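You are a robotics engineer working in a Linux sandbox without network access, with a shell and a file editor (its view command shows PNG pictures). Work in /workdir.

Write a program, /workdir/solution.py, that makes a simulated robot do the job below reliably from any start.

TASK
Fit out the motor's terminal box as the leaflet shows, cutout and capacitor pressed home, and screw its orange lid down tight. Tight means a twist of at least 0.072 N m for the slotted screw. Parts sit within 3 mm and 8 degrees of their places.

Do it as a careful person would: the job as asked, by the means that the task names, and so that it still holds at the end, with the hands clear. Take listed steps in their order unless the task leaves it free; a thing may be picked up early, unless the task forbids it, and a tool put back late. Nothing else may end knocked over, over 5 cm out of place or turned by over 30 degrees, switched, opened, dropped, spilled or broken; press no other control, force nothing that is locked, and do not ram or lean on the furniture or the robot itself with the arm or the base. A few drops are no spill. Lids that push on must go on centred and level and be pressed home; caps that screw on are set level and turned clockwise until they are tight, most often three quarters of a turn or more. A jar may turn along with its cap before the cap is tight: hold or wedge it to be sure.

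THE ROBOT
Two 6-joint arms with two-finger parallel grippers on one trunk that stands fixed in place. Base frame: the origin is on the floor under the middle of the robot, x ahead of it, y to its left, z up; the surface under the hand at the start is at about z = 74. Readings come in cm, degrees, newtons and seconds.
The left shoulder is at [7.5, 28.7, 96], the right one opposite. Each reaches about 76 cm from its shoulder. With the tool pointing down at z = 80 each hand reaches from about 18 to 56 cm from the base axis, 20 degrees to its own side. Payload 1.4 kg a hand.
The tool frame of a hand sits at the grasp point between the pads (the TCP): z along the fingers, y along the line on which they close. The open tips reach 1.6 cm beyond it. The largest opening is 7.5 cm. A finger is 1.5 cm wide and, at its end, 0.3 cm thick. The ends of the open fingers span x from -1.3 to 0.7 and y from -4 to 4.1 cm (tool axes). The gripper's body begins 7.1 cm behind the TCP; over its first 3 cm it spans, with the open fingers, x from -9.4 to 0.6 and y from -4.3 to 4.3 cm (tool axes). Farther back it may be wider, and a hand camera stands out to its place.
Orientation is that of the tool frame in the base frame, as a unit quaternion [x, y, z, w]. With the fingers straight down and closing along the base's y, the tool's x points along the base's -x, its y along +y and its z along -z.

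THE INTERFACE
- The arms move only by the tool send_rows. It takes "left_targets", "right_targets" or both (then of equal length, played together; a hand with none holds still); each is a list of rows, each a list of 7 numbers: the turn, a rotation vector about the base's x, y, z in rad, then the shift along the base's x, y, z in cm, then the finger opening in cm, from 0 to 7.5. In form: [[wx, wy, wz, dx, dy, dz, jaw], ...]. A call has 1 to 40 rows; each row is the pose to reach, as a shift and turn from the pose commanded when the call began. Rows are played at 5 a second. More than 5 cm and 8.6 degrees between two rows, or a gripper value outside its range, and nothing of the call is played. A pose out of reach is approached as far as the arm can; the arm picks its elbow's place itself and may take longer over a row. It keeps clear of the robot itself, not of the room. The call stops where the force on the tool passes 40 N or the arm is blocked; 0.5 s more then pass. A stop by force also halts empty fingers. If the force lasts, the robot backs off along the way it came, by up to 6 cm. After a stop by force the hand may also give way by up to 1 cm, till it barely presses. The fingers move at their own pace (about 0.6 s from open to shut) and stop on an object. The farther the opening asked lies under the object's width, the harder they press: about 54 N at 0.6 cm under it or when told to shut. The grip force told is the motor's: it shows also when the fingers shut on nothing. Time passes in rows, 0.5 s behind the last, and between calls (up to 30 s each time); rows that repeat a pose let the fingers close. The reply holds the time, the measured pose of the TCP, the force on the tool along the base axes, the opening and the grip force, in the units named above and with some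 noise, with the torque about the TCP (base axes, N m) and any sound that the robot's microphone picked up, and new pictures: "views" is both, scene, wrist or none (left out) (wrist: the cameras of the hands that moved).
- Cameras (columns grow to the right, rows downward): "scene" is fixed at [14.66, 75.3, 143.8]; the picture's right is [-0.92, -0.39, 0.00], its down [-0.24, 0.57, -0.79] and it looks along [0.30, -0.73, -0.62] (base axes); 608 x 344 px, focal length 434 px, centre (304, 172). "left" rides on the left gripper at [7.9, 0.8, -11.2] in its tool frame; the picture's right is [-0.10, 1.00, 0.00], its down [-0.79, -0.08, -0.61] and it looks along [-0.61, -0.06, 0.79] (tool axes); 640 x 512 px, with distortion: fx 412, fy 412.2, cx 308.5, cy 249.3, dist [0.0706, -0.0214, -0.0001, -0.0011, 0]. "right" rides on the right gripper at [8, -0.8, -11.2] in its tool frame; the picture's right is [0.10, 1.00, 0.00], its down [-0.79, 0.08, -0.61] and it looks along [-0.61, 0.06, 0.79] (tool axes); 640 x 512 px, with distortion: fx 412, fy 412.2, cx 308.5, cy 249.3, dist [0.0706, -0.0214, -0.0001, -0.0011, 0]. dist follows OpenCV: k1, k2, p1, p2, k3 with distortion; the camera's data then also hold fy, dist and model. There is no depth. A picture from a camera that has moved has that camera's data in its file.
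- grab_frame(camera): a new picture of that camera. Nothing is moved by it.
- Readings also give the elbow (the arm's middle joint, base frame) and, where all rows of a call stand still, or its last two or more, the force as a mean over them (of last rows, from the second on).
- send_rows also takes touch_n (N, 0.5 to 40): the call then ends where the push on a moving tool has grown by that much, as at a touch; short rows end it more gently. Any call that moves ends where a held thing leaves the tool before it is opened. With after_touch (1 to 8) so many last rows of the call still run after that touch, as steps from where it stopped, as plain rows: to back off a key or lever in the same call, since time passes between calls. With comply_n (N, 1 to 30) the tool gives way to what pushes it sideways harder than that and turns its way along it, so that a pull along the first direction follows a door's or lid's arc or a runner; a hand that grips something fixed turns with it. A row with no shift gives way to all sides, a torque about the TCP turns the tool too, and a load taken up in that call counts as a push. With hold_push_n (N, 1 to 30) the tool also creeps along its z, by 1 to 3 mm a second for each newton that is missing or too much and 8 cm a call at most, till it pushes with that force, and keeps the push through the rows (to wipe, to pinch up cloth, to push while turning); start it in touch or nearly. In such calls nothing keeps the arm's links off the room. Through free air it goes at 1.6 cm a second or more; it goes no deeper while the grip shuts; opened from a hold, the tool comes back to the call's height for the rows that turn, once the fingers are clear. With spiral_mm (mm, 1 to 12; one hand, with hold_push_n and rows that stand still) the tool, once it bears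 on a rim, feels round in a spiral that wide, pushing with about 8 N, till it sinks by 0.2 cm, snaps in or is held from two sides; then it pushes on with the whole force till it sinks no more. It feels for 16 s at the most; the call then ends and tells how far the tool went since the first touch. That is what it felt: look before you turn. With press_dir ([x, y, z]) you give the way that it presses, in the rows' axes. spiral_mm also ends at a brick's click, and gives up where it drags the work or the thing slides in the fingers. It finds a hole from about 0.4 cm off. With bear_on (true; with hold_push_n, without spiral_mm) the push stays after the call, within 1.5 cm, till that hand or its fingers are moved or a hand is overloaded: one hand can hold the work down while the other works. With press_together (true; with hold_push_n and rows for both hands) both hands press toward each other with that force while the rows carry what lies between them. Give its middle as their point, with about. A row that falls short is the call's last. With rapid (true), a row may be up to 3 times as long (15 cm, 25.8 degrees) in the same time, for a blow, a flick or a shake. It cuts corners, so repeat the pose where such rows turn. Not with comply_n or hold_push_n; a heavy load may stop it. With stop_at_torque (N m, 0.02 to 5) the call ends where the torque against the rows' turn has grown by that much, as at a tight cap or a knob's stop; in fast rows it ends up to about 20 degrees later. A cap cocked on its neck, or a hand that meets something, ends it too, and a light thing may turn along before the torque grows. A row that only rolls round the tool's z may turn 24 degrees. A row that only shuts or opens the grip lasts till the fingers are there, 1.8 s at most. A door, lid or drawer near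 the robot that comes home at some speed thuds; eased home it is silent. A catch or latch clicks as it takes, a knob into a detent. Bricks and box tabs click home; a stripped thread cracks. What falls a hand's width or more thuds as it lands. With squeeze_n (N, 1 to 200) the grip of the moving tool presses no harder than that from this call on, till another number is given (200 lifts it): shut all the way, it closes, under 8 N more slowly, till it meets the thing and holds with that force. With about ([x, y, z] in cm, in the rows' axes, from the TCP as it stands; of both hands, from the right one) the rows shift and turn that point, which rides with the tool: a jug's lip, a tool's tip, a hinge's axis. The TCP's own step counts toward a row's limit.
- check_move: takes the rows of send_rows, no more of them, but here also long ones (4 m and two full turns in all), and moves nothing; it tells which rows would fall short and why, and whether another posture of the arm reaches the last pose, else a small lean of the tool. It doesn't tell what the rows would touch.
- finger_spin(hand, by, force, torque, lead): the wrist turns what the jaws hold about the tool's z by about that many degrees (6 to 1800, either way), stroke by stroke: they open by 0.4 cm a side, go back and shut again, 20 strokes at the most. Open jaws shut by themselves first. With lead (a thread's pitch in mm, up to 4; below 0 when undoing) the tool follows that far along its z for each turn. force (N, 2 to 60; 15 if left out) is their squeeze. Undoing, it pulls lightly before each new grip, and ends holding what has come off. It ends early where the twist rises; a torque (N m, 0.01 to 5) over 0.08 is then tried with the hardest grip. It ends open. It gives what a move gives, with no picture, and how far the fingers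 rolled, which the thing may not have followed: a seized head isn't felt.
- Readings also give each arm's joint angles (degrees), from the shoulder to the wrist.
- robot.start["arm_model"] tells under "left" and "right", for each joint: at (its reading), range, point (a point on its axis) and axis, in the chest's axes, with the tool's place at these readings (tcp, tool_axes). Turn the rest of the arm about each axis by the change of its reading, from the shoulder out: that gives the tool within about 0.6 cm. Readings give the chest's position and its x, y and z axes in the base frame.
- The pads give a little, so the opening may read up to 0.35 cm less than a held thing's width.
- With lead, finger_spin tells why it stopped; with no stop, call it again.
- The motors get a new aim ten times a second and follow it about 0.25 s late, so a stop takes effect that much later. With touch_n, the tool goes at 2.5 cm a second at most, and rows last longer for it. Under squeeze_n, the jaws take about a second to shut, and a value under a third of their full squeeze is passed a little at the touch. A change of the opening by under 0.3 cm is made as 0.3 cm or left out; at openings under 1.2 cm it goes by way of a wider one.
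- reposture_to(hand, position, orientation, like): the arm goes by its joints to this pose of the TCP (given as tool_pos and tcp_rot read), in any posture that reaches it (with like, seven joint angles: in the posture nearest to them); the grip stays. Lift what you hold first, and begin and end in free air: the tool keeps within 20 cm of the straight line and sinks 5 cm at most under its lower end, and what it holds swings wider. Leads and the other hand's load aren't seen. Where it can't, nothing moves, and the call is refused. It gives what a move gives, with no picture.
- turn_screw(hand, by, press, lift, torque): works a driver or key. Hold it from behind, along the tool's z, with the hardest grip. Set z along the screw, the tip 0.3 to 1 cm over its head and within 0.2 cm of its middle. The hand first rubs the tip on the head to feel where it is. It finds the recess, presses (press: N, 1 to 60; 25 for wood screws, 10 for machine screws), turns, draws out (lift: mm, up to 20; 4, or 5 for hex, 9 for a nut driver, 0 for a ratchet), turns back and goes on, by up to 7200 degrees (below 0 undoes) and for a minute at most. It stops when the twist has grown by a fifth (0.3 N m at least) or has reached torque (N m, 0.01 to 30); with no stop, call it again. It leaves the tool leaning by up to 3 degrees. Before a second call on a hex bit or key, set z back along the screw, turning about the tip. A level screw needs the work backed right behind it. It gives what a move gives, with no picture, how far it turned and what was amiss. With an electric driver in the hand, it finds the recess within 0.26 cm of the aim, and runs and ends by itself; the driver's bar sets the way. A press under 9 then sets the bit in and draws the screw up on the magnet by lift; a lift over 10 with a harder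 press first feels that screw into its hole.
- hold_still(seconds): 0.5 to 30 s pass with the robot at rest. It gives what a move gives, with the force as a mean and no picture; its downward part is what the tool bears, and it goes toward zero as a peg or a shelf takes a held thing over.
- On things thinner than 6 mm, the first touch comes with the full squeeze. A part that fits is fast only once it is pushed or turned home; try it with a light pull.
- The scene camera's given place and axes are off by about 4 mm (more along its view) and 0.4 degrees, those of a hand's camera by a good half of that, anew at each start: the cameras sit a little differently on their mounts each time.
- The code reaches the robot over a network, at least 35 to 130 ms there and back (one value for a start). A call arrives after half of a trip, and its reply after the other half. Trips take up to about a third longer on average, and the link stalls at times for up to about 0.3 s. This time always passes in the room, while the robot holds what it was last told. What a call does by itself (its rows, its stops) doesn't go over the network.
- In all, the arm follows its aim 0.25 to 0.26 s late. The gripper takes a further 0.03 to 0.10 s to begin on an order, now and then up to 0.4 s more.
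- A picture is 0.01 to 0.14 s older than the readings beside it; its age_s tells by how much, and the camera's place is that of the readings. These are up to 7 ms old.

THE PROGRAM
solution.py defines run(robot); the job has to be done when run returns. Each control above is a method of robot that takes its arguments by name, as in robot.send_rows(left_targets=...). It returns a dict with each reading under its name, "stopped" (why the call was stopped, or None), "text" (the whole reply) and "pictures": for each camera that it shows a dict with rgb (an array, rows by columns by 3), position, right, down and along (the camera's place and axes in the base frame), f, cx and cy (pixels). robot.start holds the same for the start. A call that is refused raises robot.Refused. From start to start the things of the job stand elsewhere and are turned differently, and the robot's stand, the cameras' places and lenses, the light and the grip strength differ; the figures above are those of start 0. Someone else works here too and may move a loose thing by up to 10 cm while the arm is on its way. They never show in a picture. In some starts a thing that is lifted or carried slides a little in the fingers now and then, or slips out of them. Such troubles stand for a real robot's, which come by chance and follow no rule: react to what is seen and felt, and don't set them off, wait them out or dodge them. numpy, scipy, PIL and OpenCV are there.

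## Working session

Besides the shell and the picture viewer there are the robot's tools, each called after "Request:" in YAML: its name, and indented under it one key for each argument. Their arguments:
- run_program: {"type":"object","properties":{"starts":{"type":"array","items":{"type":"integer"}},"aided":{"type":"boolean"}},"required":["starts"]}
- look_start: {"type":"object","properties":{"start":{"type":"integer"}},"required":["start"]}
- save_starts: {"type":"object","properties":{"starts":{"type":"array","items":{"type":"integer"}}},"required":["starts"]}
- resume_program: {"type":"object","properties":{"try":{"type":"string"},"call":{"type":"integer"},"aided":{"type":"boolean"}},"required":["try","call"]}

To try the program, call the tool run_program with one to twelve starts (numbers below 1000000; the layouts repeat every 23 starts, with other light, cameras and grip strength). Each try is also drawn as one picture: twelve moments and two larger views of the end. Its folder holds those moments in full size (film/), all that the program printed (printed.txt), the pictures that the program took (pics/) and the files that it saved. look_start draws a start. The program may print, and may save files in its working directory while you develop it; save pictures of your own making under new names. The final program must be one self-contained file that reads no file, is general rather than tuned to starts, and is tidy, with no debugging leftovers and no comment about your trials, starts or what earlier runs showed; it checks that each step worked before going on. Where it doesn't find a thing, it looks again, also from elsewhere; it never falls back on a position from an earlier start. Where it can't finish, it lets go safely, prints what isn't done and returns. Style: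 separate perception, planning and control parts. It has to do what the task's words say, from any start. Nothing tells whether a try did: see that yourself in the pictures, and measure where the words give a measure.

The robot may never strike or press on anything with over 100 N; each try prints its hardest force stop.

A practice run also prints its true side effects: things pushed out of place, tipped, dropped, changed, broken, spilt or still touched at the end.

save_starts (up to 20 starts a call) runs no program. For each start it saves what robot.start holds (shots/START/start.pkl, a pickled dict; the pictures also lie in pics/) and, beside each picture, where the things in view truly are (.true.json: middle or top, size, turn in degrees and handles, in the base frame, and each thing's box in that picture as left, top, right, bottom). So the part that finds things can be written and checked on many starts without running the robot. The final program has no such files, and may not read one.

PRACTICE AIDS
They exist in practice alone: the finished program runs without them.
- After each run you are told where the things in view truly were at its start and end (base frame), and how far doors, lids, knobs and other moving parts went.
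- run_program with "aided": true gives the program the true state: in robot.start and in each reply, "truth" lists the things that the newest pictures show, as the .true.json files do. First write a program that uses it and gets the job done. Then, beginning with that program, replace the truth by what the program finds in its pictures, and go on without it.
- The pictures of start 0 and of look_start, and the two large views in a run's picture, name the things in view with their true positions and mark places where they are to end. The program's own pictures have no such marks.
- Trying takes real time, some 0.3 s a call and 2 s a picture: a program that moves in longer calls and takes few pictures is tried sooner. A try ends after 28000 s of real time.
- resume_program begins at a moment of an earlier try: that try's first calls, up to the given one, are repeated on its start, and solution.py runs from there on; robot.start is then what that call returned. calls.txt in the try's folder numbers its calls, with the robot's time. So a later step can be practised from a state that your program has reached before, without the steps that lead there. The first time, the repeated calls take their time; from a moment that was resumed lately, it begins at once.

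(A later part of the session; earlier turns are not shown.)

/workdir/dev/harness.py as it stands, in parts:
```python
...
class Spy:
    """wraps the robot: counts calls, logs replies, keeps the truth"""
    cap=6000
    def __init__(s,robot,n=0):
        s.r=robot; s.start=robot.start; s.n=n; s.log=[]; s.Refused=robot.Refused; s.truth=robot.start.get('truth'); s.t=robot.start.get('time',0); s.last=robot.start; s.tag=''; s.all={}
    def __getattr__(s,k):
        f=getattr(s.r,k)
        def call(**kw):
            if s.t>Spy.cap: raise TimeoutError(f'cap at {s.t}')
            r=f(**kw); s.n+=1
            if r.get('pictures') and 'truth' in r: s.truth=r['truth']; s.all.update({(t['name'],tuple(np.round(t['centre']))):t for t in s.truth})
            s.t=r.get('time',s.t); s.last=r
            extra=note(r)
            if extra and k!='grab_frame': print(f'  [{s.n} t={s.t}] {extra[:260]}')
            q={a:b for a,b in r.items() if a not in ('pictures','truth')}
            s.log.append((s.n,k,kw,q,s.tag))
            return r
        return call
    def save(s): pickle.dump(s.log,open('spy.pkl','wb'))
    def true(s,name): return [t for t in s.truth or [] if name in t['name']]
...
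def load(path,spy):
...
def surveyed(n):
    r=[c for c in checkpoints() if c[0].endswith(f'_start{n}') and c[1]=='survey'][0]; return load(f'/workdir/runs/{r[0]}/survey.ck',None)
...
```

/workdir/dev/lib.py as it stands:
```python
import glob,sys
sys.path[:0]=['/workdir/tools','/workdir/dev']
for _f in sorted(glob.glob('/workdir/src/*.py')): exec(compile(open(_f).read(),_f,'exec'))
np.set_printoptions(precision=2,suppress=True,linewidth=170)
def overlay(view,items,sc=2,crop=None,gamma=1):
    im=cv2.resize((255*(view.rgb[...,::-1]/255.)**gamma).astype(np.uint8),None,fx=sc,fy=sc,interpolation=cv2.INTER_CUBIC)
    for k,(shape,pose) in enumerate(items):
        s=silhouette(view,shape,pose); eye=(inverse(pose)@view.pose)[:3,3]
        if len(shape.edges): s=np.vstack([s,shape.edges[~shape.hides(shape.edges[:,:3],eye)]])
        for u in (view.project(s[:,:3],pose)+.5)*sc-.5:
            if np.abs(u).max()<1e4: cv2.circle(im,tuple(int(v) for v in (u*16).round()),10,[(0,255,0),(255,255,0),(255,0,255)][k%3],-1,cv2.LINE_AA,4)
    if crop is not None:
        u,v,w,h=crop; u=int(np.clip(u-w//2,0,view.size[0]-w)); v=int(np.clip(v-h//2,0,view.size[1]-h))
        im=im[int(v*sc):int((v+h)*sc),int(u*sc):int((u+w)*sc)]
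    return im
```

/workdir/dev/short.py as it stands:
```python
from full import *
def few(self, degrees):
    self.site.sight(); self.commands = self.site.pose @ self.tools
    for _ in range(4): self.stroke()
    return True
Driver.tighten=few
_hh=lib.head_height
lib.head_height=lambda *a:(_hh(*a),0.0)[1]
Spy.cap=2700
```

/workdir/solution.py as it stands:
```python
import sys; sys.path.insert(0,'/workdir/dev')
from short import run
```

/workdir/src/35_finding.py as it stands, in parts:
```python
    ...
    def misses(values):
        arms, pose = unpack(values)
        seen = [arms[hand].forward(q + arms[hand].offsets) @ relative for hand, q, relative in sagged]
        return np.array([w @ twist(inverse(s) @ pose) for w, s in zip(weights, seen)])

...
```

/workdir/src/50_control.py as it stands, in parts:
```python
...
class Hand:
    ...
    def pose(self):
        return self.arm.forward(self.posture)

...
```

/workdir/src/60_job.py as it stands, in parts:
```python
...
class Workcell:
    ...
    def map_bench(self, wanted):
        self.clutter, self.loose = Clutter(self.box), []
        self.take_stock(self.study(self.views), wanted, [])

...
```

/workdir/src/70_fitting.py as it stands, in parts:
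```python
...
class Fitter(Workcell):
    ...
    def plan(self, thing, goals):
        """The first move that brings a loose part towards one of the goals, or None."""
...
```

```bash
cd /workdir/dev && sed -n 260,342p ../src/37_bench.py; sed -n 386,443p ../src/37_bench.py; cat > t45.py <<'E'
from harness import *
import sys
KEY={BLOCK:'block',CUTOUT:'cutout',CAPACITOR:'capacitor',GROMMET:'grommet',LID:'lid',SCREW:'screw'}
for n in map(int,sys.argv[1:]):
    c=surveyed(n); old=[(t.part,t.pose[:2,3].copy()) for t in c.loose]
    t0=time.time(); c.map_bench(list(PARTS)+[SCREW]*3)
    out=[]
    for t in c.loose:
        d=min([np.linalg.norm(p-t.pose[:2,3]) for k,p in old if k is t.part] or [99])
        if d>1: out.append((t.part.name,t.pose[:2,3].round(),round(t.score,2)))
    print(n,len(c.loose),'changed',out,round(time.time()-t0),flush=True)
E
timeout 560 python t45.py 161 162 163 164 165 166 167 168 169 170 171 172
```

```text
        return near and self.part.areas[0] < spot.area < self.part.areas[1]


def wood_around(view, part, pose, hidden):
    """The share of bare wood in a ring around a part's outline."""
    scale = view.focal[0] / np.linalg.norm(pose[:3, 3] - view.pose[:3, 3])
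    ring = view.paint(part.shape, pose, int(0.8 * scale)) & ~view.paint(part.shape, pose, int(0.35 * scale)) & ~hidden
    return tones(view).wood[ring].sum() / (ring.sum() + 1.0)


def recognise(spots, part, box):
    """The part's best match to some spots of one thing, judged by all of them and fitted to the first."""
    ways = [(rest, yaw) for rest in range(len(part.rests)) for yaw in range(0, part.yaw_range(rest), 12)]
    scores, matches = np.array([-0.04 * (rest > 0) for rest, _ in ways]), []
    for spot in spots:
        place = spot.view.on_level(spot.view.project([spot.place]), part.rests[0][2, 3])[0]
        hidden = off_bench(spot.view, box)
        poses = [part.resting(rest, place, yaw) for rest, yaw in ways]
        score, moved = rough_matches(spot.view, part, poses, 0.3 + part.radius / 3, hidden)
        scores += spot.clearness * score / sum(s.clearness for s in spots)
        matches.append((moved, hidden))
    best = int(scores.argmax())
    rest, yaw = ways[best]
    rivals = [s for s, (r, y) in zip(scores, ways) if r != rest or abs(wrap(y - yaw, part.yaw_range(r))) > 40]
    pose = refine_resting(spots[0].view, part, matches[0][0][best], matches[0][1]).pose
    alone = ramp(wood_around(spots[0].view, part, pose, matches[0][1]), 0.1, 0.5)
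    return Thing(part, rest, pose, alone * scores[best], scores[best] - max(rivals))


def assign(groups, wanted, box):
    """The things that these groups of spots most likely are, as many of the wanted parts as can be found."""
    groups = [group for group in groups if group[0].clearness > 0.17]
    merit, things = np.zeros((len(groups), len(wanted))), {}
    for row, group in enumerate(groups):
        support = min(1.0, 2 * sum(spot.clearness for spot in group)) ** 0.5
        for part in set(wanted):
            if part.areas[0] < group[0].area < part.areas[1]:
                things[row, part] = recognise(group[:4], part, box)
                merit[row, [w is part for w in wanted]] = max(support * things[row, part].score - 0.45, 0)
    return [things[row, wanted[k]] for row, k in zip(*linear_sum_assignment(-merit)) if merit[row, k] > 0]


def stands_out(view, part, pose):
    """How much a part's outline sets off its colour from the surroundings, and how sharp it is; each up to 1."""
    inner, outer = view.paint(part.shape, pose), view.paint(part.shape, pose, 5)
    inside, ring = (part_region(view, part)[mask & ~view.blind] for mask in (inner, outer & ~inner))
    pixels, normals = pixels_and_normals(view, silhouette(view, part.shape, pose), pose)
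    sharp = ramp(find_edges(view.image, pixels, normals, 1.5)[1], 4, 30)[view.sees(pixels)]
    return inside.sum() / (len(inside) + 9) - ring.sum() / (len(ring) + 1), sharp.sum() / (len(sharp) + 4)


def refit_resting(view, part, pose, prior, reach):
    """The best of several fits of a part near a pose on the bench, by its edges or by its colour; None if none
    matches. Bare metal may show only one of the two."""
    shifted = best_shift(view, part.shape, pose, reach)
    shifted[:3, 3] = view.on_level(view.project(shifted[None, :3, 3]), pose[2, 3])[0]
    covering = rough_matches(view, part, [pose], reach, view.blind)[1][0]
    fits = [fit_shape(view, part.shape, start, prior, (5, 3, 2, 2), anchor=pose) for start in (pose, shifted, covering)]
    if part is SCREW:
        fits.append(fit_shape(view, part.shape, covering, prior, (4, 3, 2), part_region(view, part), anchor=pose))
    scores = [fit.share / 2 + sum(stands_out(view, part, fit.pose)) - 0.2 if part is SCREW else fit.share for fit in fits]
    return fits[int(np.argmax(scores))].pose if max(scores) > 0.55 else None


def find_again(view, thing):
    """The exact pose of a thing in a close picture that should show it; None if it is not there."""
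    prior = turned_belief(thing.pose[:3, :3], (0.5, 0.5, 8), (0.6, 0.6, 0.4))
    seen = refit_resting(view, thing.part, thing.pose, prior, 1.4)
    if seen is None or angle_between(seen, thing.pose) > 15:
        return None
    return frame(Thing(thing.part, thing.rest, seen).pose[:3, :3], seen[:3, 3])


def mask_out(view, things):
    """Makes a picture blind to those of the things that it shows, lest they merge with what lies against them."""
    for thing in things:
        place = apply(inverse(view.pose), thing.pose[None, :3, 3])
        if 0 < place[0, 2] < 50 and view.sees(view.lens(place))[0]:
            pose = find_again(view, thing)
            view.blind = view.blind if pose is None else view.blind | view.paint(thing.part.shape, pose, 2)
    return view



    fit = best_from([known, best_shift(view, shape, known, 1.2, screens)])
    if fit.share < 0.88:
        beside = best_from(fit.pose @ shift(*step * way) for step in (-0.7, -0.35, 0.35, 0.7) for way in (X, Y))
        fit = beside if beside.share > fit.share + 0.03 else fit
    if fit.share < (0.8 if wide else 0.7):
        turns, reach = (np.arange(-30, 31, 3), 11) if wide else (np.arange(-7.5, 8, 2.5), 2)
        pushed = best_from(best_shift(view, shape, known @ frame(rz(turn)), reach, screens) for turn in turns)
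        fit = pushed if pushed.share > max(fit.share + 0.12, 0.66) and pushed.count > 60 else fit
    return fit


def lid_on_box(view, box):
    """The lid's pose in the box's frame, from a picture that shows a wall under it; None if it shows none."""
    starts = [best_shift(view, LID.shape, box @ frame(tilt), 1.2) for tilt in (np.eye(3), rx(3), rx(-3), ry(3), ry(-3))]
    lid = max((fit_shape(view, LID.shape, s, belief(3, 0.7), (8, 5, 3, 2, 2)) for s in starts), key=lambda f: f.share)
    under, screens = frame(box[:3, :3], lid.pose[:3, 3]), [(LID.shape, lid.pose)]
    starts = [under, best_shift(view, WALLS, under, 0.8, screens)]
    fits = [fit_shape(view, WALLS, s, belief(0.6, (0.15, 0.4, 0.3)), (5, 3, 2, 2), anchor=under, screens=screens) for s in starts]
    walls = max(fits, key=lambda f: f.share)
    clear = min(lid.share, walls.share) > 0.78 and walls.information[4, 4] > 0.03**-2
    return inverse(walls.pose) @ lid.pose if clear else None


def head_height(view, hole, screens):
    """How high a screw's head stands over its hole; None if the picture shows none."""
    prior = belief(0.3, (0.05, 0.05, 0.2))
    fits = [fit_screw(view, HEAD, hole @ shift(z=z), prior, (4, 3, 2, 2), screens=screens) for z in (0.0, 0.2, 0.4, 0.6)]
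    fit = max(fits, key=lambda f: f.share)
    return (inverse(hole) @ fit.pose)[2, 3] if fit.share > 0.7 else None


def fit_held_screw(view, grip, along_sight, screens):
    """A screw is too small for its distance or its lean to be measured: it is only moved across the line of sight."""
    prior = turned_belief(along_sight.T @ grip[:3, :3], (0.5, 0.03, 0.5), (0.15, 0.04, 0.01))
    starts = [view.tool @ shift(*along_sight @ (x, 0, 0)) @ grip for x in (0, -0.25, 0.25, -0.5, 0.5, -0.75, 0.75)]
    starts += [fit_shape(view, SCREW.shape, s, prior, (5, 3, 2), bare_metal(view), screens=screens).pose for s in starts[:3]]
    fits = [fit_screw(view, SCREW.shape, start, prior, (3, 2, 2), screens=screens) for start in starts]
    most, known = max(fit.count for fit in fits) + 1, starts[0][:3, 3]
    return max(fits, key=lambda fit: fit.share + 0.4 * fit.count / most - 0.4 * np.linalg.norm(fit.pose[:3, 3] - known))


def fit_held(view, part, grip, screens=()):
    """The fit of a part in the fingers. Where it no longer matches the known grip, it has slid or turned. Its size
    in the picture tells how far away it is."""
    along_sight = ry(heading((grip - inverse(view.tool) @ view.pose)[[2, 0], 3]))
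    if part is SCREW:
        return fit_held_screw(view, grip, along_sight, screens)
    prior = turned_belief(along_sight.T @ grip[:3, :3], 0.5, (0.15, 0.04, 0.15))
    fits = [fit_shape(view, part.shape, view.tool @ grip, prior, (4, 3, 2, 2), screens=screens)]
    if fits[0].share < 0.8:
        prior = turned_belief(along_sight.T @ grip[:3, :3], (1.5, 8, 1.5), (0.3, 0.04, 0.3))
        slides = [along_sight @ (x, 0, z) for x in (-0.4, 0, 0.4) for z in ((0, 0.4, 0.8) if part is LID else (0,))]
        slides += [-drop * view.tool[2, :3] * (1, 0, 1) for drop in (0.5, 1.0, 1.5, 2.0) if drop < part.radius / 2]
        turned = [frame(ry(turn)) @ shift(z=-1) @ grip for turn in ((-30, -15, 15, 30) if part is LID else (-15, 15))]
        for start in [shift(*slide) @ grip for slide in slides] + [shift(z=1) @ t for t in turned]:
            fits.append(fit_shape(view, part.shape, view.tool @ start, prior, (10, 7, 4, 3, 2, 2), screens=screens))
    return max(fits, key=lambda fit: fit.share + 0.1 * (fit is fits[0]))
161 9 changed [] 15
162 9 changed [] 17
163 9 changed [] 13
164 9 changed [] 13
165 9 changed [] 18
166 9 changed [] 17
167 9 changed [] 12
168 9 changed [] 14
169 9 changed [] 11
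170 9 changed [] 16
171 9 changed [] 16
172 9 changed [] 13
```

```bash
cd /workdir/runs && for r in 068_start70 068_start73 068_start76 085_start161 085_start162 085_start167 085_start172; do echo $r $(stat -c '%y' $r/calls.txt | cut -c1-19) calls $(wc -l < $r/calls.txt) pics $(grep -c grab_frame $r/calls.txt) $(tail -1 $r/calls.txt | cut -c1-60); done; for r in 067* 068* 069* 084* 085*; do echo $r $(stat -c '%y' $r | cut -c1-19); done; cat 085_start161/printed.txt | head -20; df -h /workdir | tail -1
```

```text
068_start70 1970-01-01 00:00:00 calls 1350 pics 219 1350 2963.4 s send_rows
068_start73 1970-01-01 00:00:00 calls 1215 pics 159 1215 2823.0 s send_rows
068_start76 1970-01-01 00:00:00 calls 1147 pics 208 1147 2679.5 s send_rows
085_start161 1970-01-01 00:00:00 calls 750 pics 179 750 1460.3 s send_rows
085_start162 1970-01-01 00:00:00 calls 774 pics 190 774 1475.4 s send_rows
085_start167 1970-01-01 00:00:00 calls 1161 pics 334 1161 2700.6 s send_rows
085_start172 1970-01-01 00:00:00 calls 910 pics 233 910 2228.4 s send_rows
067_start48 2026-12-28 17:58:28
067_start54 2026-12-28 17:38:59
067_start56 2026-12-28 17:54:40
067_start57 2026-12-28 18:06:41
067_start59 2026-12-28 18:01:38
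067_start60 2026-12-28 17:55:30
067_start61 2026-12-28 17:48:59
067_start63 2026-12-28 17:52:09
067_start64 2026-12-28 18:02:48
067_start65 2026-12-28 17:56:02
067_start66 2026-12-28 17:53:39
067_start67 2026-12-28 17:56:26
068_start68 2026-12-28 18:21:39
068_start70 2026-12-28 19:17:14
068_start73 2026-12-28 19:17:10
068_start76 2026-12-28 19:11:19
069_start68 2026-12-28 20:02:03
084_start149 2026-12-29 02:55:13
085_start161 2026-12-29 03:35:30
085_start162 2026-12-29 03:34:48
085_start163 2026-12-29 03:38:26
085_start164 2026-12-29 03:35:49
085_start165 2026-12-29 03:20:32
085_start166 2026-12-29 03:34:39
085_start167 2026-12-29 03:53:26
085_start168 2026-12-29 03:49:03
085_start169 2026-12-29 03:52:31
085_start170 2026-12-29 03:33:00
085_start171 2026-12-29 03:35:23
085_start172 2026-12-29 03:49:28
0:144 1:279 2:392 3:451 4:500 5:635 6:750 7:806 8:902 9:1046 10:1166 11:1246 12:1366 13:1451 cpu 186
0 []
/dev/vda        252G   32G   50G  40% /
```

```bash
cd /workdir && cat dev/tracer.py; cat tools/lg.sh; cat src/25_parts.py
```

```text
from harness import *
import traceback
def tw(P): t=twist(P); return np.r_[np.degrees(t[:3]),t[3:]]
def lean(P): return int(np.degrees(np.arccos(-P[2,2]))*(1 if P[2,0]>0 else -1))
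KEY={BLOCK:'block',CUTOUT:'cutout',CAPACITOR:'capac',GROMMET:'grommet',LID:'lid',SCREW:'slotted'}
S=type('S',(),{})(); S.pics=True; S.verbose=True
def truth(part):
    m=[t for t in S.c.truth if 'motor' in t['name']][0]; B=frame(rz(m['yaw']+90),[*m['centre'][:2],88.6])@shift(0,.9,0)
    return [(*apply(inverse(B),[t['centre']])[0].round(1).tolist(),t['tilt'],wrap(t['yaw']-m['yaw'])) for t in S.spy.true(KEY[part]) if t['centre'][2]>80]
def after(owner,name,fn):
    f=getattr(owner,name)
    def g(*a,**k):
        r=f(*a,**k); fn(r,*a,**k); return r
    setattr(owner,name,g)
def keep(r,h): S.view=r
after(Hand,'look',keep)
def on_sight(r,A):
    v=S.view; f=fit_held(v,A.load.part,A.load.grip,A.site.screens())
    if S.verbose: print(f'  {S.spy.n} aim',getattr(S,'aim',0),'off',A.offset(),f'site {A.site.fit.share:.2f} part {f.share:.2f}',(inverse(v.tool)@f.pose)[[0,2],3],*sorted(truth(A.load.part),key=lambda t:np.linalg.norm(np.array(t[:2])-A.seat[:2,3]))[:1])
    if S.pics: save_overlay(f'{S.spy.n}_{KEY[A.load.part]}',v,[(A.site.shape,A.site.pose),(A.load.part.shape,v.tool@A.load.grip)],(v.tool@A.load.grip)[:3,3],200,2)
after(Approach,'sight',on_sight)
after(Doubt,'aim',lambda r,*a:setattr(S,'aim',r))
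after(Hand,'bear',lambda r,h,p,pt,n,rows=2:S.verbose and rows==2 and print(f'  bear {n}',(h.pose-p)[:3,3],h.force))
def on_again(r,v,t):
    print(' again',None if r is None else tw(inverse(t.pose)@r)[2:])
    if S.pics: save_overlay(f'{S.spy.n}_pre',v,[(t.part.shape,t.pose if r is None else r)],t.pose[:3,3],200,2)
after(lib,'find_again',on_again)
def on_pick(r,c,t,mv):
    print(f'picked {t.part.name} {mv.hand} w{mv.width} lean {lean(t.pose@mv.tool)}/{lean(mv.target.pose@mv.tool)} cost {mv.cost:.1f}',inverse(mv.tool)[:3,3],c.load.grip[:3,3],c.load.hand.opening)
    if S.pics: save_overlay(f'{S.spy.n}_held',S.view,[(t.part.shape,S.view.tool@c.load.grip)],(S.view.tool@c.load.grip)[:3,3],200,2)
after(Fitter,'pick',on_pick)
def revive(robot):
    if robot.start['time']<1: spy=Spy(robot); c=Job(spy); c.done=0
    else: spy,c=resume(robot,matching(robot)); c.__dict__.setdefault('done',1)
    for k,v in Job(spy).__dict__.items(): c.__dict__.setdefault(k,v)
    S.spy,S.c=spy,c
    return spy,c
def truth(part):
    m=[t for t in [*getattr(S.c,'truth',[]),*S.spy.all.values()] if 'motor' in t['name']][-1]; B=frame(rz(m['yaw']+90),[*m['centre'][:2],88.6])@shift(0,.9,0)
    return [(*apply(inverse(B),[t['centre']])[0].round(1).tolist(),t['tilt'],wrap(t['yaw']-m['yaw'])) for t in S.spy.true(KEY[part]) if t['centre'][2]>80]
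_truth=truth
def truth(part):
    try: return _truth(part)
    except IndexError: return []
#!/bin/bash
# usage: lg.sh run from to
awk -v a=$2 -v b=$3 '{ if (match($0,/^ *\[?[0-9]+ (t=|hold|aim)/)) { s=substr($0,RSTART,RLENGTH); gsub(/[^0-9]/,"",s); n=s+0 } if (n>=a && n<=b) print }' /workdir/runs/$1/log.txt | sed 's/  */ /g' | cut -c1-${W:-170}


# ======================================================================================
# The parts: how they rest, how they are held and where they belong in the box's frame.
# ======================================================================================

FLAT_RESTS = [np.eye(3), ry(90), rx(90), rx(180)]


class Part:
    """A hold is (closing axis, width, points of the part that may lie between the pads); a mark is
    (point, normal, colour); areas bound the part's size in a picture, in square cm. For each of its rests,
    the detours list those in which it may be set down to be gripped anew."""

    def __init__(self, name, shape, areas, marks, rests, holds, pads, seat, turns=(0, 180), feet=0.0, detours=None):
        self.name, self.shape, self.areas, self.marks, self.holds, self.pads = name, shape, areas, marks, holds, pads
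        self.detours = detours or [range(rest + 1) for rest in range(len(rests))]
        self.rests = [frame(r, (0, 0, TABLE_Z + feet - (shape.points @ r[2]).min())) for r in rests]
        self.seats = [frame(rz(turn), seat) for turn in turns]
        self.low, self.high = shape.points.min(0), shape.points.max(0)
        self.radius = np.linalg.norm(self.high - self.low) / 2

    def resting(self, rest, place, yaw):
        return frame(rz(yaw), (place[0], place[1], 0)) @ self.rests[rest]

    def yaw_range(self, rest):
        """After how many degrees about the vertical the resting part looks the same."""
        return 360 // len(self.seats) if abs(self.rests[rest][2, 2]) > 0.9 else 360


def face_marks(half, top, others, places):
    """Marks on the six faces of a brick; those along its y have several."""
    marks = [(side * half[1] * Y, side * Y, others) for side in (-1, 1)]
    for normal, colour in ((Z, top), (-Z, others), (X, others), (-X, others)):
        marks += [(normal * half + y * Y, normal, colour) for y in places]
    return marks


def cutout_marks():
    pins = [((0, y, -1.08) + 0.17 * normal, normal, "brass") for y in (-0.5, 0.5) for normal in (X, -X, Y, -Y, -Z)]
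    return face_marks((0.8, 1.0, 0.65), "white", "black", (-0.4, 0, 0.4)) + pins


def capacitor_marks():
    marks = [(1.5 * ry(turn) @ Z + y * Y, ry(turn) @ Z, "white") for turn in (-60, 0, 60) for y in (-2, 2)]
    for side, colour in ((-1, "black"), (1, "white")):
        marks += [((x, 2.9 * side, z), side * Y, colour) for x in (-0.15, 0.15) for z in (-0.6, -0.3, 0)]
    return marks


SMALL_PADS = [(-0.15, 0.75), (0.0, 1.05), (0.1, 1.3)]
BLOCK = Part("terminal block", block_shape(), (3, 14), face_marks((0.8, 1.9, 0.75), "brass", "white", (-1.5, 0, 1.5)),
             FLAT_RESTS, [(Y, 3.8, [(0, 0, 0)]), (X, 1.6, [(0, 0, 0)]), (Z, 1.5, [(0, 0, 0)])],
             SMALL_PADS, PEGS + (0, 0, 0.75))
CUTOUT = Part("thermal cutout", cutout_shape(), (1.6, 8), cutout_marks(),
              FLAT_RESTS + [ry(37)], [(Y, 2.0, [0.1 * Z, -0.2 * Z]), (X, 1.6, [0.1 * Z, -0.2 * Z])],
              SMALL_PADS, SOCKET + (0, 0, 0.65), detours=[(0, 4), (1, 4), (0, 2), (1, 3, 4), (4,)])
CAPACITOR = Part("capacitor", capacitor_shape(), (7, 30), capacitor_marks(),
                 [np.eye(3)], [(ry(roll) @ X, 2.9, [0 * Y, -0.4 * Y, 0.4 * Y]) for roll in (0, -12, 12, -24, 24, -36, 36)],
                 [(-0.25, 0.85), (-0.2, 1.05)], CLIPS + (0, 0.24, 1.48), turns=(0,), feet=-0.08)
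GROMMET = Part("grommet", grommet_shape(), (1.6, 8), face_marks((0.71, 0.7, 0.94), "black", "black", (-0.3, 0, 0.3)),
               FLAT_RESTS, [(Y, 1.4, [(0, 0, 0.1)]), (X, 2.1, [(0, 0, 0.1)])],
               SMALL_PADS, (0, BOX_WALL / 2 - BOX_Y, -0.96))
LID = Part("lid", lid_shape(), (35, 260), [],
           [np.eye(3)], [(X, 2 * HOOD_X, [(0, y, 1.9) for y in (0, -1.5, 1.5)])],
           [(-0.3, 0.5), (0.0, 1.0)], (0, 0, 0), feet=LID_LIP)
SCREW = Part("screw", screw_shape(), (0.25, 3.7), [],
             [ry(79.5), rx(180)], [(Y, 0.88, [HEAD_HEIGHT / 2 * Z]), (ry(10.5) @ Z, 1.8, [-0.56 * Z])],
             [(-0.1, 1.25), (0.15, 1.25)], (0, 0, 0), turns=range(0, 360, 10), detours=[(0,), (0,)])
FITTINGS = (BLOCK, CUTOUT, CAPACITOR, GROMMET)
PARTS = FITTINGS + (LID, SCREW)


@functools.lru_cache(maxsize=None)
def closed_box(slip, side=0, end=0):
    """The lid, which sits this far along the box's y, with one long wall and one end wall under it: -1, 1 or none."""
    solids, edges = list(LID.shape.solids), [LID.shape.edges]
    if side:
        solids += [cuboid(*sorted(side * (BOX_X - depth) for depth in (0, 0.1)), -BOX_Y, BOX_Y, -BOX_HEIGHT, 0) - slip * Y]
        edges += [line((side * BOX_X, -BOX_Y, 0), (side * BOX_X, BOX_Y, 0), 0.3)]
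        edges += [label_edges(0.2) - np.r_[slip * Y, 0, 0, 0]] if side < 0 else []
    if end:
        solids += [cuboid(-BOX_X, BOX_X, *sorted(end * (BOX_Y - depth) for depth in (0, 0.1)), -BOX_HEIGHT, 0) - slip * Y]
        edges += [line((-BOX_X, end * BOX_Y, 0), (BOX_X, end * BOX_Y, 0), 0.3)]
    return Shape(solids, edges, 0.3)


class Seating:
    """How a part goes in. By heights above its seat: where it is stopped (each with the least and the greatest
    miss that ends there), below which it is surely in, down to where a trial is commanded, from where it is
    lowered, and down to where the fingers have room. Then the push that it gets while held (N), whether it has to
    snap home, and how exactly it has to be set along the box's y, where nothing guides it."""

    def __init__(self, ledges, inside, trial, above, release=0.0, push=3.0, snaps=False, slack=np.inf):
        self.ledges, self.inside, self.trial, self.above, self.release = ledges, inside, trial, above, release
        self.push, self.snaps, self.slack = push, snaps, slack


ANY_MISS = (0.075, np.inf)
SCREW_LEDGES = {SHANK_LENGTH: (0.19, np.inf), SHANK_LENGTH - LID_PLATE: (0.1, 0.25)}
SEATINGS = {
    BLOCK: Seating({1.1: ANY_MISS}, 0.5, 0.45, 3.2, push=6),
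    CUTOUT: Seating({0.6: ANY_MISS}, 0.33, -0.05, 3.1, push=18, snaps=True),
    CAPACITOR: Seating({1.6: ANY_MISS}, 1.2, 0.75, 3.0, release=0.8, push=0, snaps=True, slack=0.1),
    GROMMET: Seating({1.9: ANY_MISS, 1.6: ANY_MISS}, 1.25, 0.95, 3.0, push=9),
    LID: Seating({LID_LIP: ANY_MISS}, 0.2, -0.3, 3.0, slack=0.06),
    SCREW: Seating(SCREW_LEDGES, 0.84, 0.6, 3.0, release=0.7, push=0),
}
LID_PLAY, SCREW_STANDS, SCREW_SEATED, THREAD_PITCH = 0.12, 0.56, 0.05, 0.08
SCREW_TURN = 360 * (SCREW_STANDS - SCREW_SEATED) / THREAD_PITCH
```

```bash
cd /workdir/runs && for d in 06[0-9]_* 07*_* 08*_*; do f=$(grep -ho "FAIL [^:]*: [a-zA-Z' ]*\|TimeoutError\|[A-Za-z]*Error" $d/printed.txt 2>/dev/null | head -2 | tr '\n' ';'); echo -n "${d/_start/:} ${f:0:90} | "; done | sed 's/ | \([0-9]*:[0-9]*  |\)/ \1/g' | fold -w 4000
```

```text
060:1 FAIL put the lid on: no lid was found cpu ; | 060:10 FAIL set screw 1: the fingers do not get around the screw FAIL set screw ;FAIL set screw 3 | 060:13 FAIL fit the thermal cutout: the fingers did not close on the thermal cutout as they shoul | 060:16 FAIL fit the capacitor: the capacitor has not snapped home cpu ; 061:10  | 062:1 FAIL set screw 4: there is no room to set the screw down ;FAIL tighten the screw in hole 4 063:23  | 063:25 FAIL fit the thermal cutout: the fingers did not close on the thermal cutout as they shoul 063:26  | 063:27 ValueError; | 063:28 FAIL fit the capacitor: no capacitor was found cpu ; | 063:29 FAIL set screw 4: no screw was found ;FAIL tighten the screw in hole 4: there is no screw  | 063:32 ValueError; 063:33  | 063:35 FAIL set screw 4: the screw lies where it cannot be gripped ;FAIL tighten the screw in hol 063:36  | 063:39 FAIL set screw 4: no screw was found ;FAIL tighten the screw in hole 4: there is no screw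  | 063:42 FAIL put the lid on: the lid does not get any nearer to its place cpu ; 064:24  | 064:30 FAIL set screw 3: the screw lies where it cannot be gripped FAIL set screw ;FAIL tighten t | 064:31 FAIL fit the grommet: the grommet lies where it cannot be gripped cpu ; | 064:34 FAIL fit the grommet: stopped in row ; | 064:37 FAIL tighten the screw in hole 4: a screw's head cannot be gripped FAIL tighten the screw  064:38  | 064:40 FAIL set screw 4: the screw lies where it cannot be gripped ;FAIL tighten the screw in hol 064:41  | 064:43  064:44  | 064:45 FAIL fit the terminal block: the terminal block lies where it cannot be gripped cpu ; | 064:48 FAIL tighten the screw in hole 3: a screw's head cannot be gripped cpu ; 065:30  | 065:37  | 065:40 FAIL set screw 4: stopped in row ;FAIL tighten the screw in hole 4: there is no screw in t 065:45  | 065:46 FAIL set screw 4: the screw lies where it cannot be gripped ;FAIL tighten the screw in hol 065:47  | 065:48 FAIL put the lid on: the lid is no longer where it was cpu ; 065:49  | 065:50 FAIL set screw 4: no screw was found ;FAIL tighten the screw in hole 4: there is no screw  065:51  | 065:53  065:55  | 066:40  066:46  | 066:48 FAIL set screw 4: no screw was found ;FAIL tighten the screw in hole 3: there is no screw  066:50  | 066:52  | 066:56 FAIL set screw 3: the screw does not go in FAIL set screw ;FAIL tighten the screw in hole  066:58  | 066:59 FAIL tighten the screw in hole 4: the box does not look as expected FAIL tighten the screw | 066:61 FAIL set screw 4: no screw was found ;FAIL tighten the screw in hole 4: there is no screw  066:62  | 066:64 FAIL set screw 2: no screw was found FAIL set screw ;FAIL set screw 4: no screw was found  | 066:65 FAIL set screw 3: the screw does not go in FAIL set screw ;FAIL tighten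 the screw in hole  067:48  | 067:54 FAIL fit the grommet: the grommet lies where it cannot be gripped cpu ; 067:56  | 067:57 FAIL set screw 4: the box does not look as expected ;FAIL tighten the screw in hole 4: the | 067:59 FAIL tighten the screw in hole 2: the box does not look as expected ; 067:60  | 067:61  067:63  | 067:64  067:65  | 067:66  067:67  | 068:68  068:70  | 068:73  068:76  | 069:68  | 070:100 FAIL fit the grommet: the grommet lies where it cannot be gripped cpu ; | 070:69 TimeoutError;TimeoutError; 070:71  | 070:74  070:75  | 070:77 FAIL fit the grommet: the grommet lies where it cannot be gripped cpu ; | 070:80 FAIL set screw 3: no screw was found FAIL set screw ;FAIL tighten the screw in hole 1: the 070:82  | 070:83  070:87  | 070:88 FAIL fit the capacitor: the capacitor has not snapped home cpu ; | 070:91 TimeoutError;TimeoutError; 071:88  | 072:77  073:77  | 074:101  | 074:103 FAIL set screw 1: the screw has slipped out of the fingers ;FAIL set screw 4: a pose was o | 074:111 FAIL set screw 4: the fingers did not close on the screw as they should ;FAIL tighten the  | 074:114 FAIL fit the capacitor: the capacitor has not snapped home cpu ; 074:92  | 074:93  | 074:94 FAIL put the lid on: no lid 
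was found cpu ; 074:95  | 074:96  074:97  | 074:98  074:99  | 075:125 TypeError; | 075:126 TypeError;FAIL set screw 4: a pose was out of the right arm's reach cpu ; | 075:127 FAIL fit the terminal block: no terminal block was found cpu ; | 075:128 TypeError; | 075:129 TypeError; | 075:130 TypeError; | 075:131 TypeError; | 075:132 TypeError; | 075:133 TypeError; | 075:135 TypeError; | 075:136 TypeError; | 075:137 TypeError; 076:150  | 076:158  077:138  | 077:139  077:140  | 077:141 FAIL tighten the screw in hole 4: a screw's head cannot be gripped ; 077:143  | 077:144  | 077:146 FAIL fit the grommet: the grommet lies where it cannot be gripped cpu ; | 077:149 FAIL set screw 4: the screw lies where it cannot be gripped ;FAIL tighten the screw in hol | 077:152 FAIL set screw 3: no screw was found FAIL set screw ;FAIL tighten the screw in hole 4: the 077:156  | 077:157  077:160  | 078:152  079:152  | 080:152  081:152  | 082:152  083:152  | 084:149 TimeoutError;TimeoutError; 085:161  | 085:162  085:163  | 085:164  | 085:165 FAIL fit the terminal block: no terminal block was found cpu ; 085:166  | 085:167 TimeoutError;TimeoutError; | 085:168 TimeoutError;TimeoutError; | 085:169 TimeoutError;TimeoutError; 085:170  | 085:171  | 085:172 FAIL set screw 4: the screw lies where it cannot be gripped ;FAIL tighten the screw in hol | 
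```

```bash
cd /workdir/runs && cat 07[4-9]_*/log.txt 08*_*/log.txt 070_*/log.txt | grep TROUBLE | sed 's/.*TROUBLE //' | sed 's/[0-9.]\+/N/g' | cut -c1-90 | sort | uniq -c | sort -rn | head -40; ls -d 07[4-9]_* 08*_* 070_* | wc -l; grep -H "TROUBLE.*\(slipped\|left the\|leaves\|not in the fingers\|no longer in\)" 070_*/log.txt 07[4-9]_*/log.txt 08*_*/log.txt | sed 's/\/log.txt//' | cut -c1-150 | head -60
```

```text
     49 the fingers did not close on the screw as they should
     34 a pose was out of the right arm's reach
     25 the fingers do not get around the screw
     15 the thermal cutout does not get any nearer to its place
     13 the screw is not in the fingers as it should be
     13 the screw has slipped out of the fingers
     11 a screw's head cannot be gripped
      8 there is no screw in this hole
      8 the screw is no longer where it was
      8 the capacitor has not snapped home
      7 stopped in row N (left hand): the held thing left the tool; the commanded pose is now the 
      6 stopped in row N (right hand): the held thing left the tool; the commanded pose is now the
      6 no screw was found
      5 the terminal block is no longer where it was
      4 the lid is not in the fingers as it should be
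      4 the fingertips meet the lid before the screw is in
      4 the fingers did not close on the grommet as they should
      4 stopped in row N (left hand): the arm was blocked (hand on something outside); the command
      3 the screw lies where it cannot be gripped
      3 the screw is not in its place
      3 the grommet lies where it cannot be gripped
      2 the capacitor is no longer where it was
      2 no terminal block was found
      1 the thermal cutout is not in the fingers as it should be
      1 the thermal cutout does not go in
      1 the terminal block is not in the fingers as it should be
      1 the terminal block is not in its place
      1 the screw has slid too far in the fingers
      1 the screw does not go in
      1 the lid is no longer where it was
      1 the lid has slid too far in the fingers
      1 the box does not look as expected
      1 stopped in row N (right hand): the force on the tool passed its limit at N N (the readings
      1 no lid was found
69
070_start71:[344 t=715] TROUBLE stopped in row 1 (left hand): the held thing left the tool; the commanded pose is now the measured one
070_start87:[107 t=297] TROUBLE the terminal block is not in the fingers as it should be
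074_start103:[305 t=693] TROUBLE the screw is not in the fingers as it should be
074_start103:[305 t=693] TROUBLE the screw has slipped out of the fingers
074_start103:[310 t=707] TROUBLE the screw is not in the fingers as it should be
074_start103:[310 t=707] TROUBLE the screw has slipped out of the fingers
074_start103:[314 t=712] TROUBLE the screw is not in the fingers as it should be
074_start103:[314 t=712] TROUBLE the screw has slipped out of the fingers
074_start103:[318 t=718] TROUBLE the screw is not in the fingers as it should be
074_start103:[318 t=718] TROUBLE the screw has slipped out of the fingers
074_start103:[322 t=723] TROUBLE the screw is not in the fingers as it should be
074_start103:[322 t=723] TROUBLE the screw has slipped out of the fingers
074_start103:[326 t=728] TROUBLE the screw is not in the fingers as it should be
074_start103:[326 t=728] TROUBLE the screw has slipped out of the fingers
074_start103:[330 t=734] TROUBLE the screw is not in the fingers as it should be
074_start103:[330 t=734] TROUBLE the screw has slipped out of the fingers
074_start103:[334 t=739] TROUBLE the screw is not in the fingers as it should be
074_start103:[334 t=739] TROUBLE the screw has slipped out of the fingers
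074_start103:[338 t=745] TROUBLE the screw is not in the fingers as it should be
074_start103:[338 t=745] TROUBLE the screw has slipped out of the fingers
074_start103:[342 t=750] TROUBLE the screw is not in the fingers as it should be
074_start103:[342 t=750] TROUBLE the screw has slipped out of the fingers
074_start103:[346 t=756] TROUBLE the screw is not in the fingers as it should be
074_start103:[346 t=756] TROUBLE the screw has slipped out of the fingers
074_start103:[350 t=761] TROUBLE the screw is not in the fingers as it should be
074_start103:[350 t=761] TROUBLE the screw has slipped out of the fingers
074_start103:[354 t=766] TROUBLE the screw is not in the fingers as it should be
074_start103:[354 t=766] TROUBLE the screw has slipped out of the fingers
074_start111:[421 t=801] TROUBLE the lid is not in the fingers as it should be
074_start111:[1215 t=2539] TROUBLE stopped in row 1 (right hand): the held thing left the tool; the commanded pose is now the measured one
074_start111:[1227 t=2558] TROUBLE stopped in row 4 (right hand): the held thing left the tool; the commanded pose is now the measured one
074_start95:[369 t=704] TROUBLE stopped in row 14 (left hand): the held thing left the tool; the commanded pose is now the measured one
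074_start96:[123 t=261] TROUBLE the thermal cutout is not in the fingers as it should be
075_start128:[210 t=437] TROUBLE stopped in row 1 (left hand): the held thing left the tool; the commanded pose is now the measured one
075_start128:[632 t=1225] TROUBLE stopped in row 4 (left hand): the held thing left the tool; the commanded pose is now the measured one
075_start132:[305 t=569] TROUBLE the lid is not in the fingers as it should be
077_start140:[426 t=774] TROUBLE stopped in row 17 (left hand): the held thing left the tool; the commanded pose is now the measured one
077_start140:[654 t=1222] TROUBLE stopped in row 7 (left hand): the held thing left the tool; the commanded pose is now the measured one
077_start141:[295 t=519] TROUBLE stopped in row 3 (right hand): the held thing left the tool; the commanded pose is now the measured one
077_start143:[405 t=718] TROUBLE stopped in row 2 (right hand): the held thing left the tool; the commanded pose is now the measured one
077_start146:[123 t=242] TROUBLE stopped in row 19 (right hand): the held thing left the tool; the commanded pose is now the measured one
077_start152:[484 t=860] TROUBLE stopped in row 3 (right hand): the held thing left the tool; the commanded pose is now the measured one
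077_start157:[248 t=443] TROUBLE the lid is not in the fingers as it should be
085_start163:[409 t=758] TROUBLE stopped in row 4 (left hand): the held thing left the tool; the commanded pose is now the measured one
085_start169:[363 t=800] TROUBLE the lid is not in the fingers as it should be
```

```bash
cd /workdir && cat tools/mode.sh && sed -i 's/^    cap=6000/    cap=4400/' dev/harness.py && tools/mode.sh full && cat solution.py && cd dev && cat > t46.py <<'E'
from harness import *
c=load('/workdir/runs/085_start167/s5.ck',None)
goals=c.goals(SCREW,[hole@turn for hole in c.holes for turn in SCREW.seats])
th=[t for t in c.loose if t.part is SCREW][2]
for k in range(3):
    mv=c.plan(th,goals); print(mv.hand,mv.final,round(mv.cost,1),(th.pose@mv.tool)[:3,2].round(2)); c.hands[mv.hand].misses.append(th.pose@mv.tool)
E
python t46.py
```

```text
#!/bin/bash
printf "import sys; sys.path.insert(0,'/workdir/dev')\nfrom $1 import run\n" > /workdir/solution.py
import sys; sys.path.insert(0,'/workdir/dev')
from full import run
right True 9.3 [ 0.12 -0.62 -0.77]
right True 10.9 [ 0.12 -0.62 -0.77]
right True 12.5 [ 0.12 -0.62 -0.77]
```

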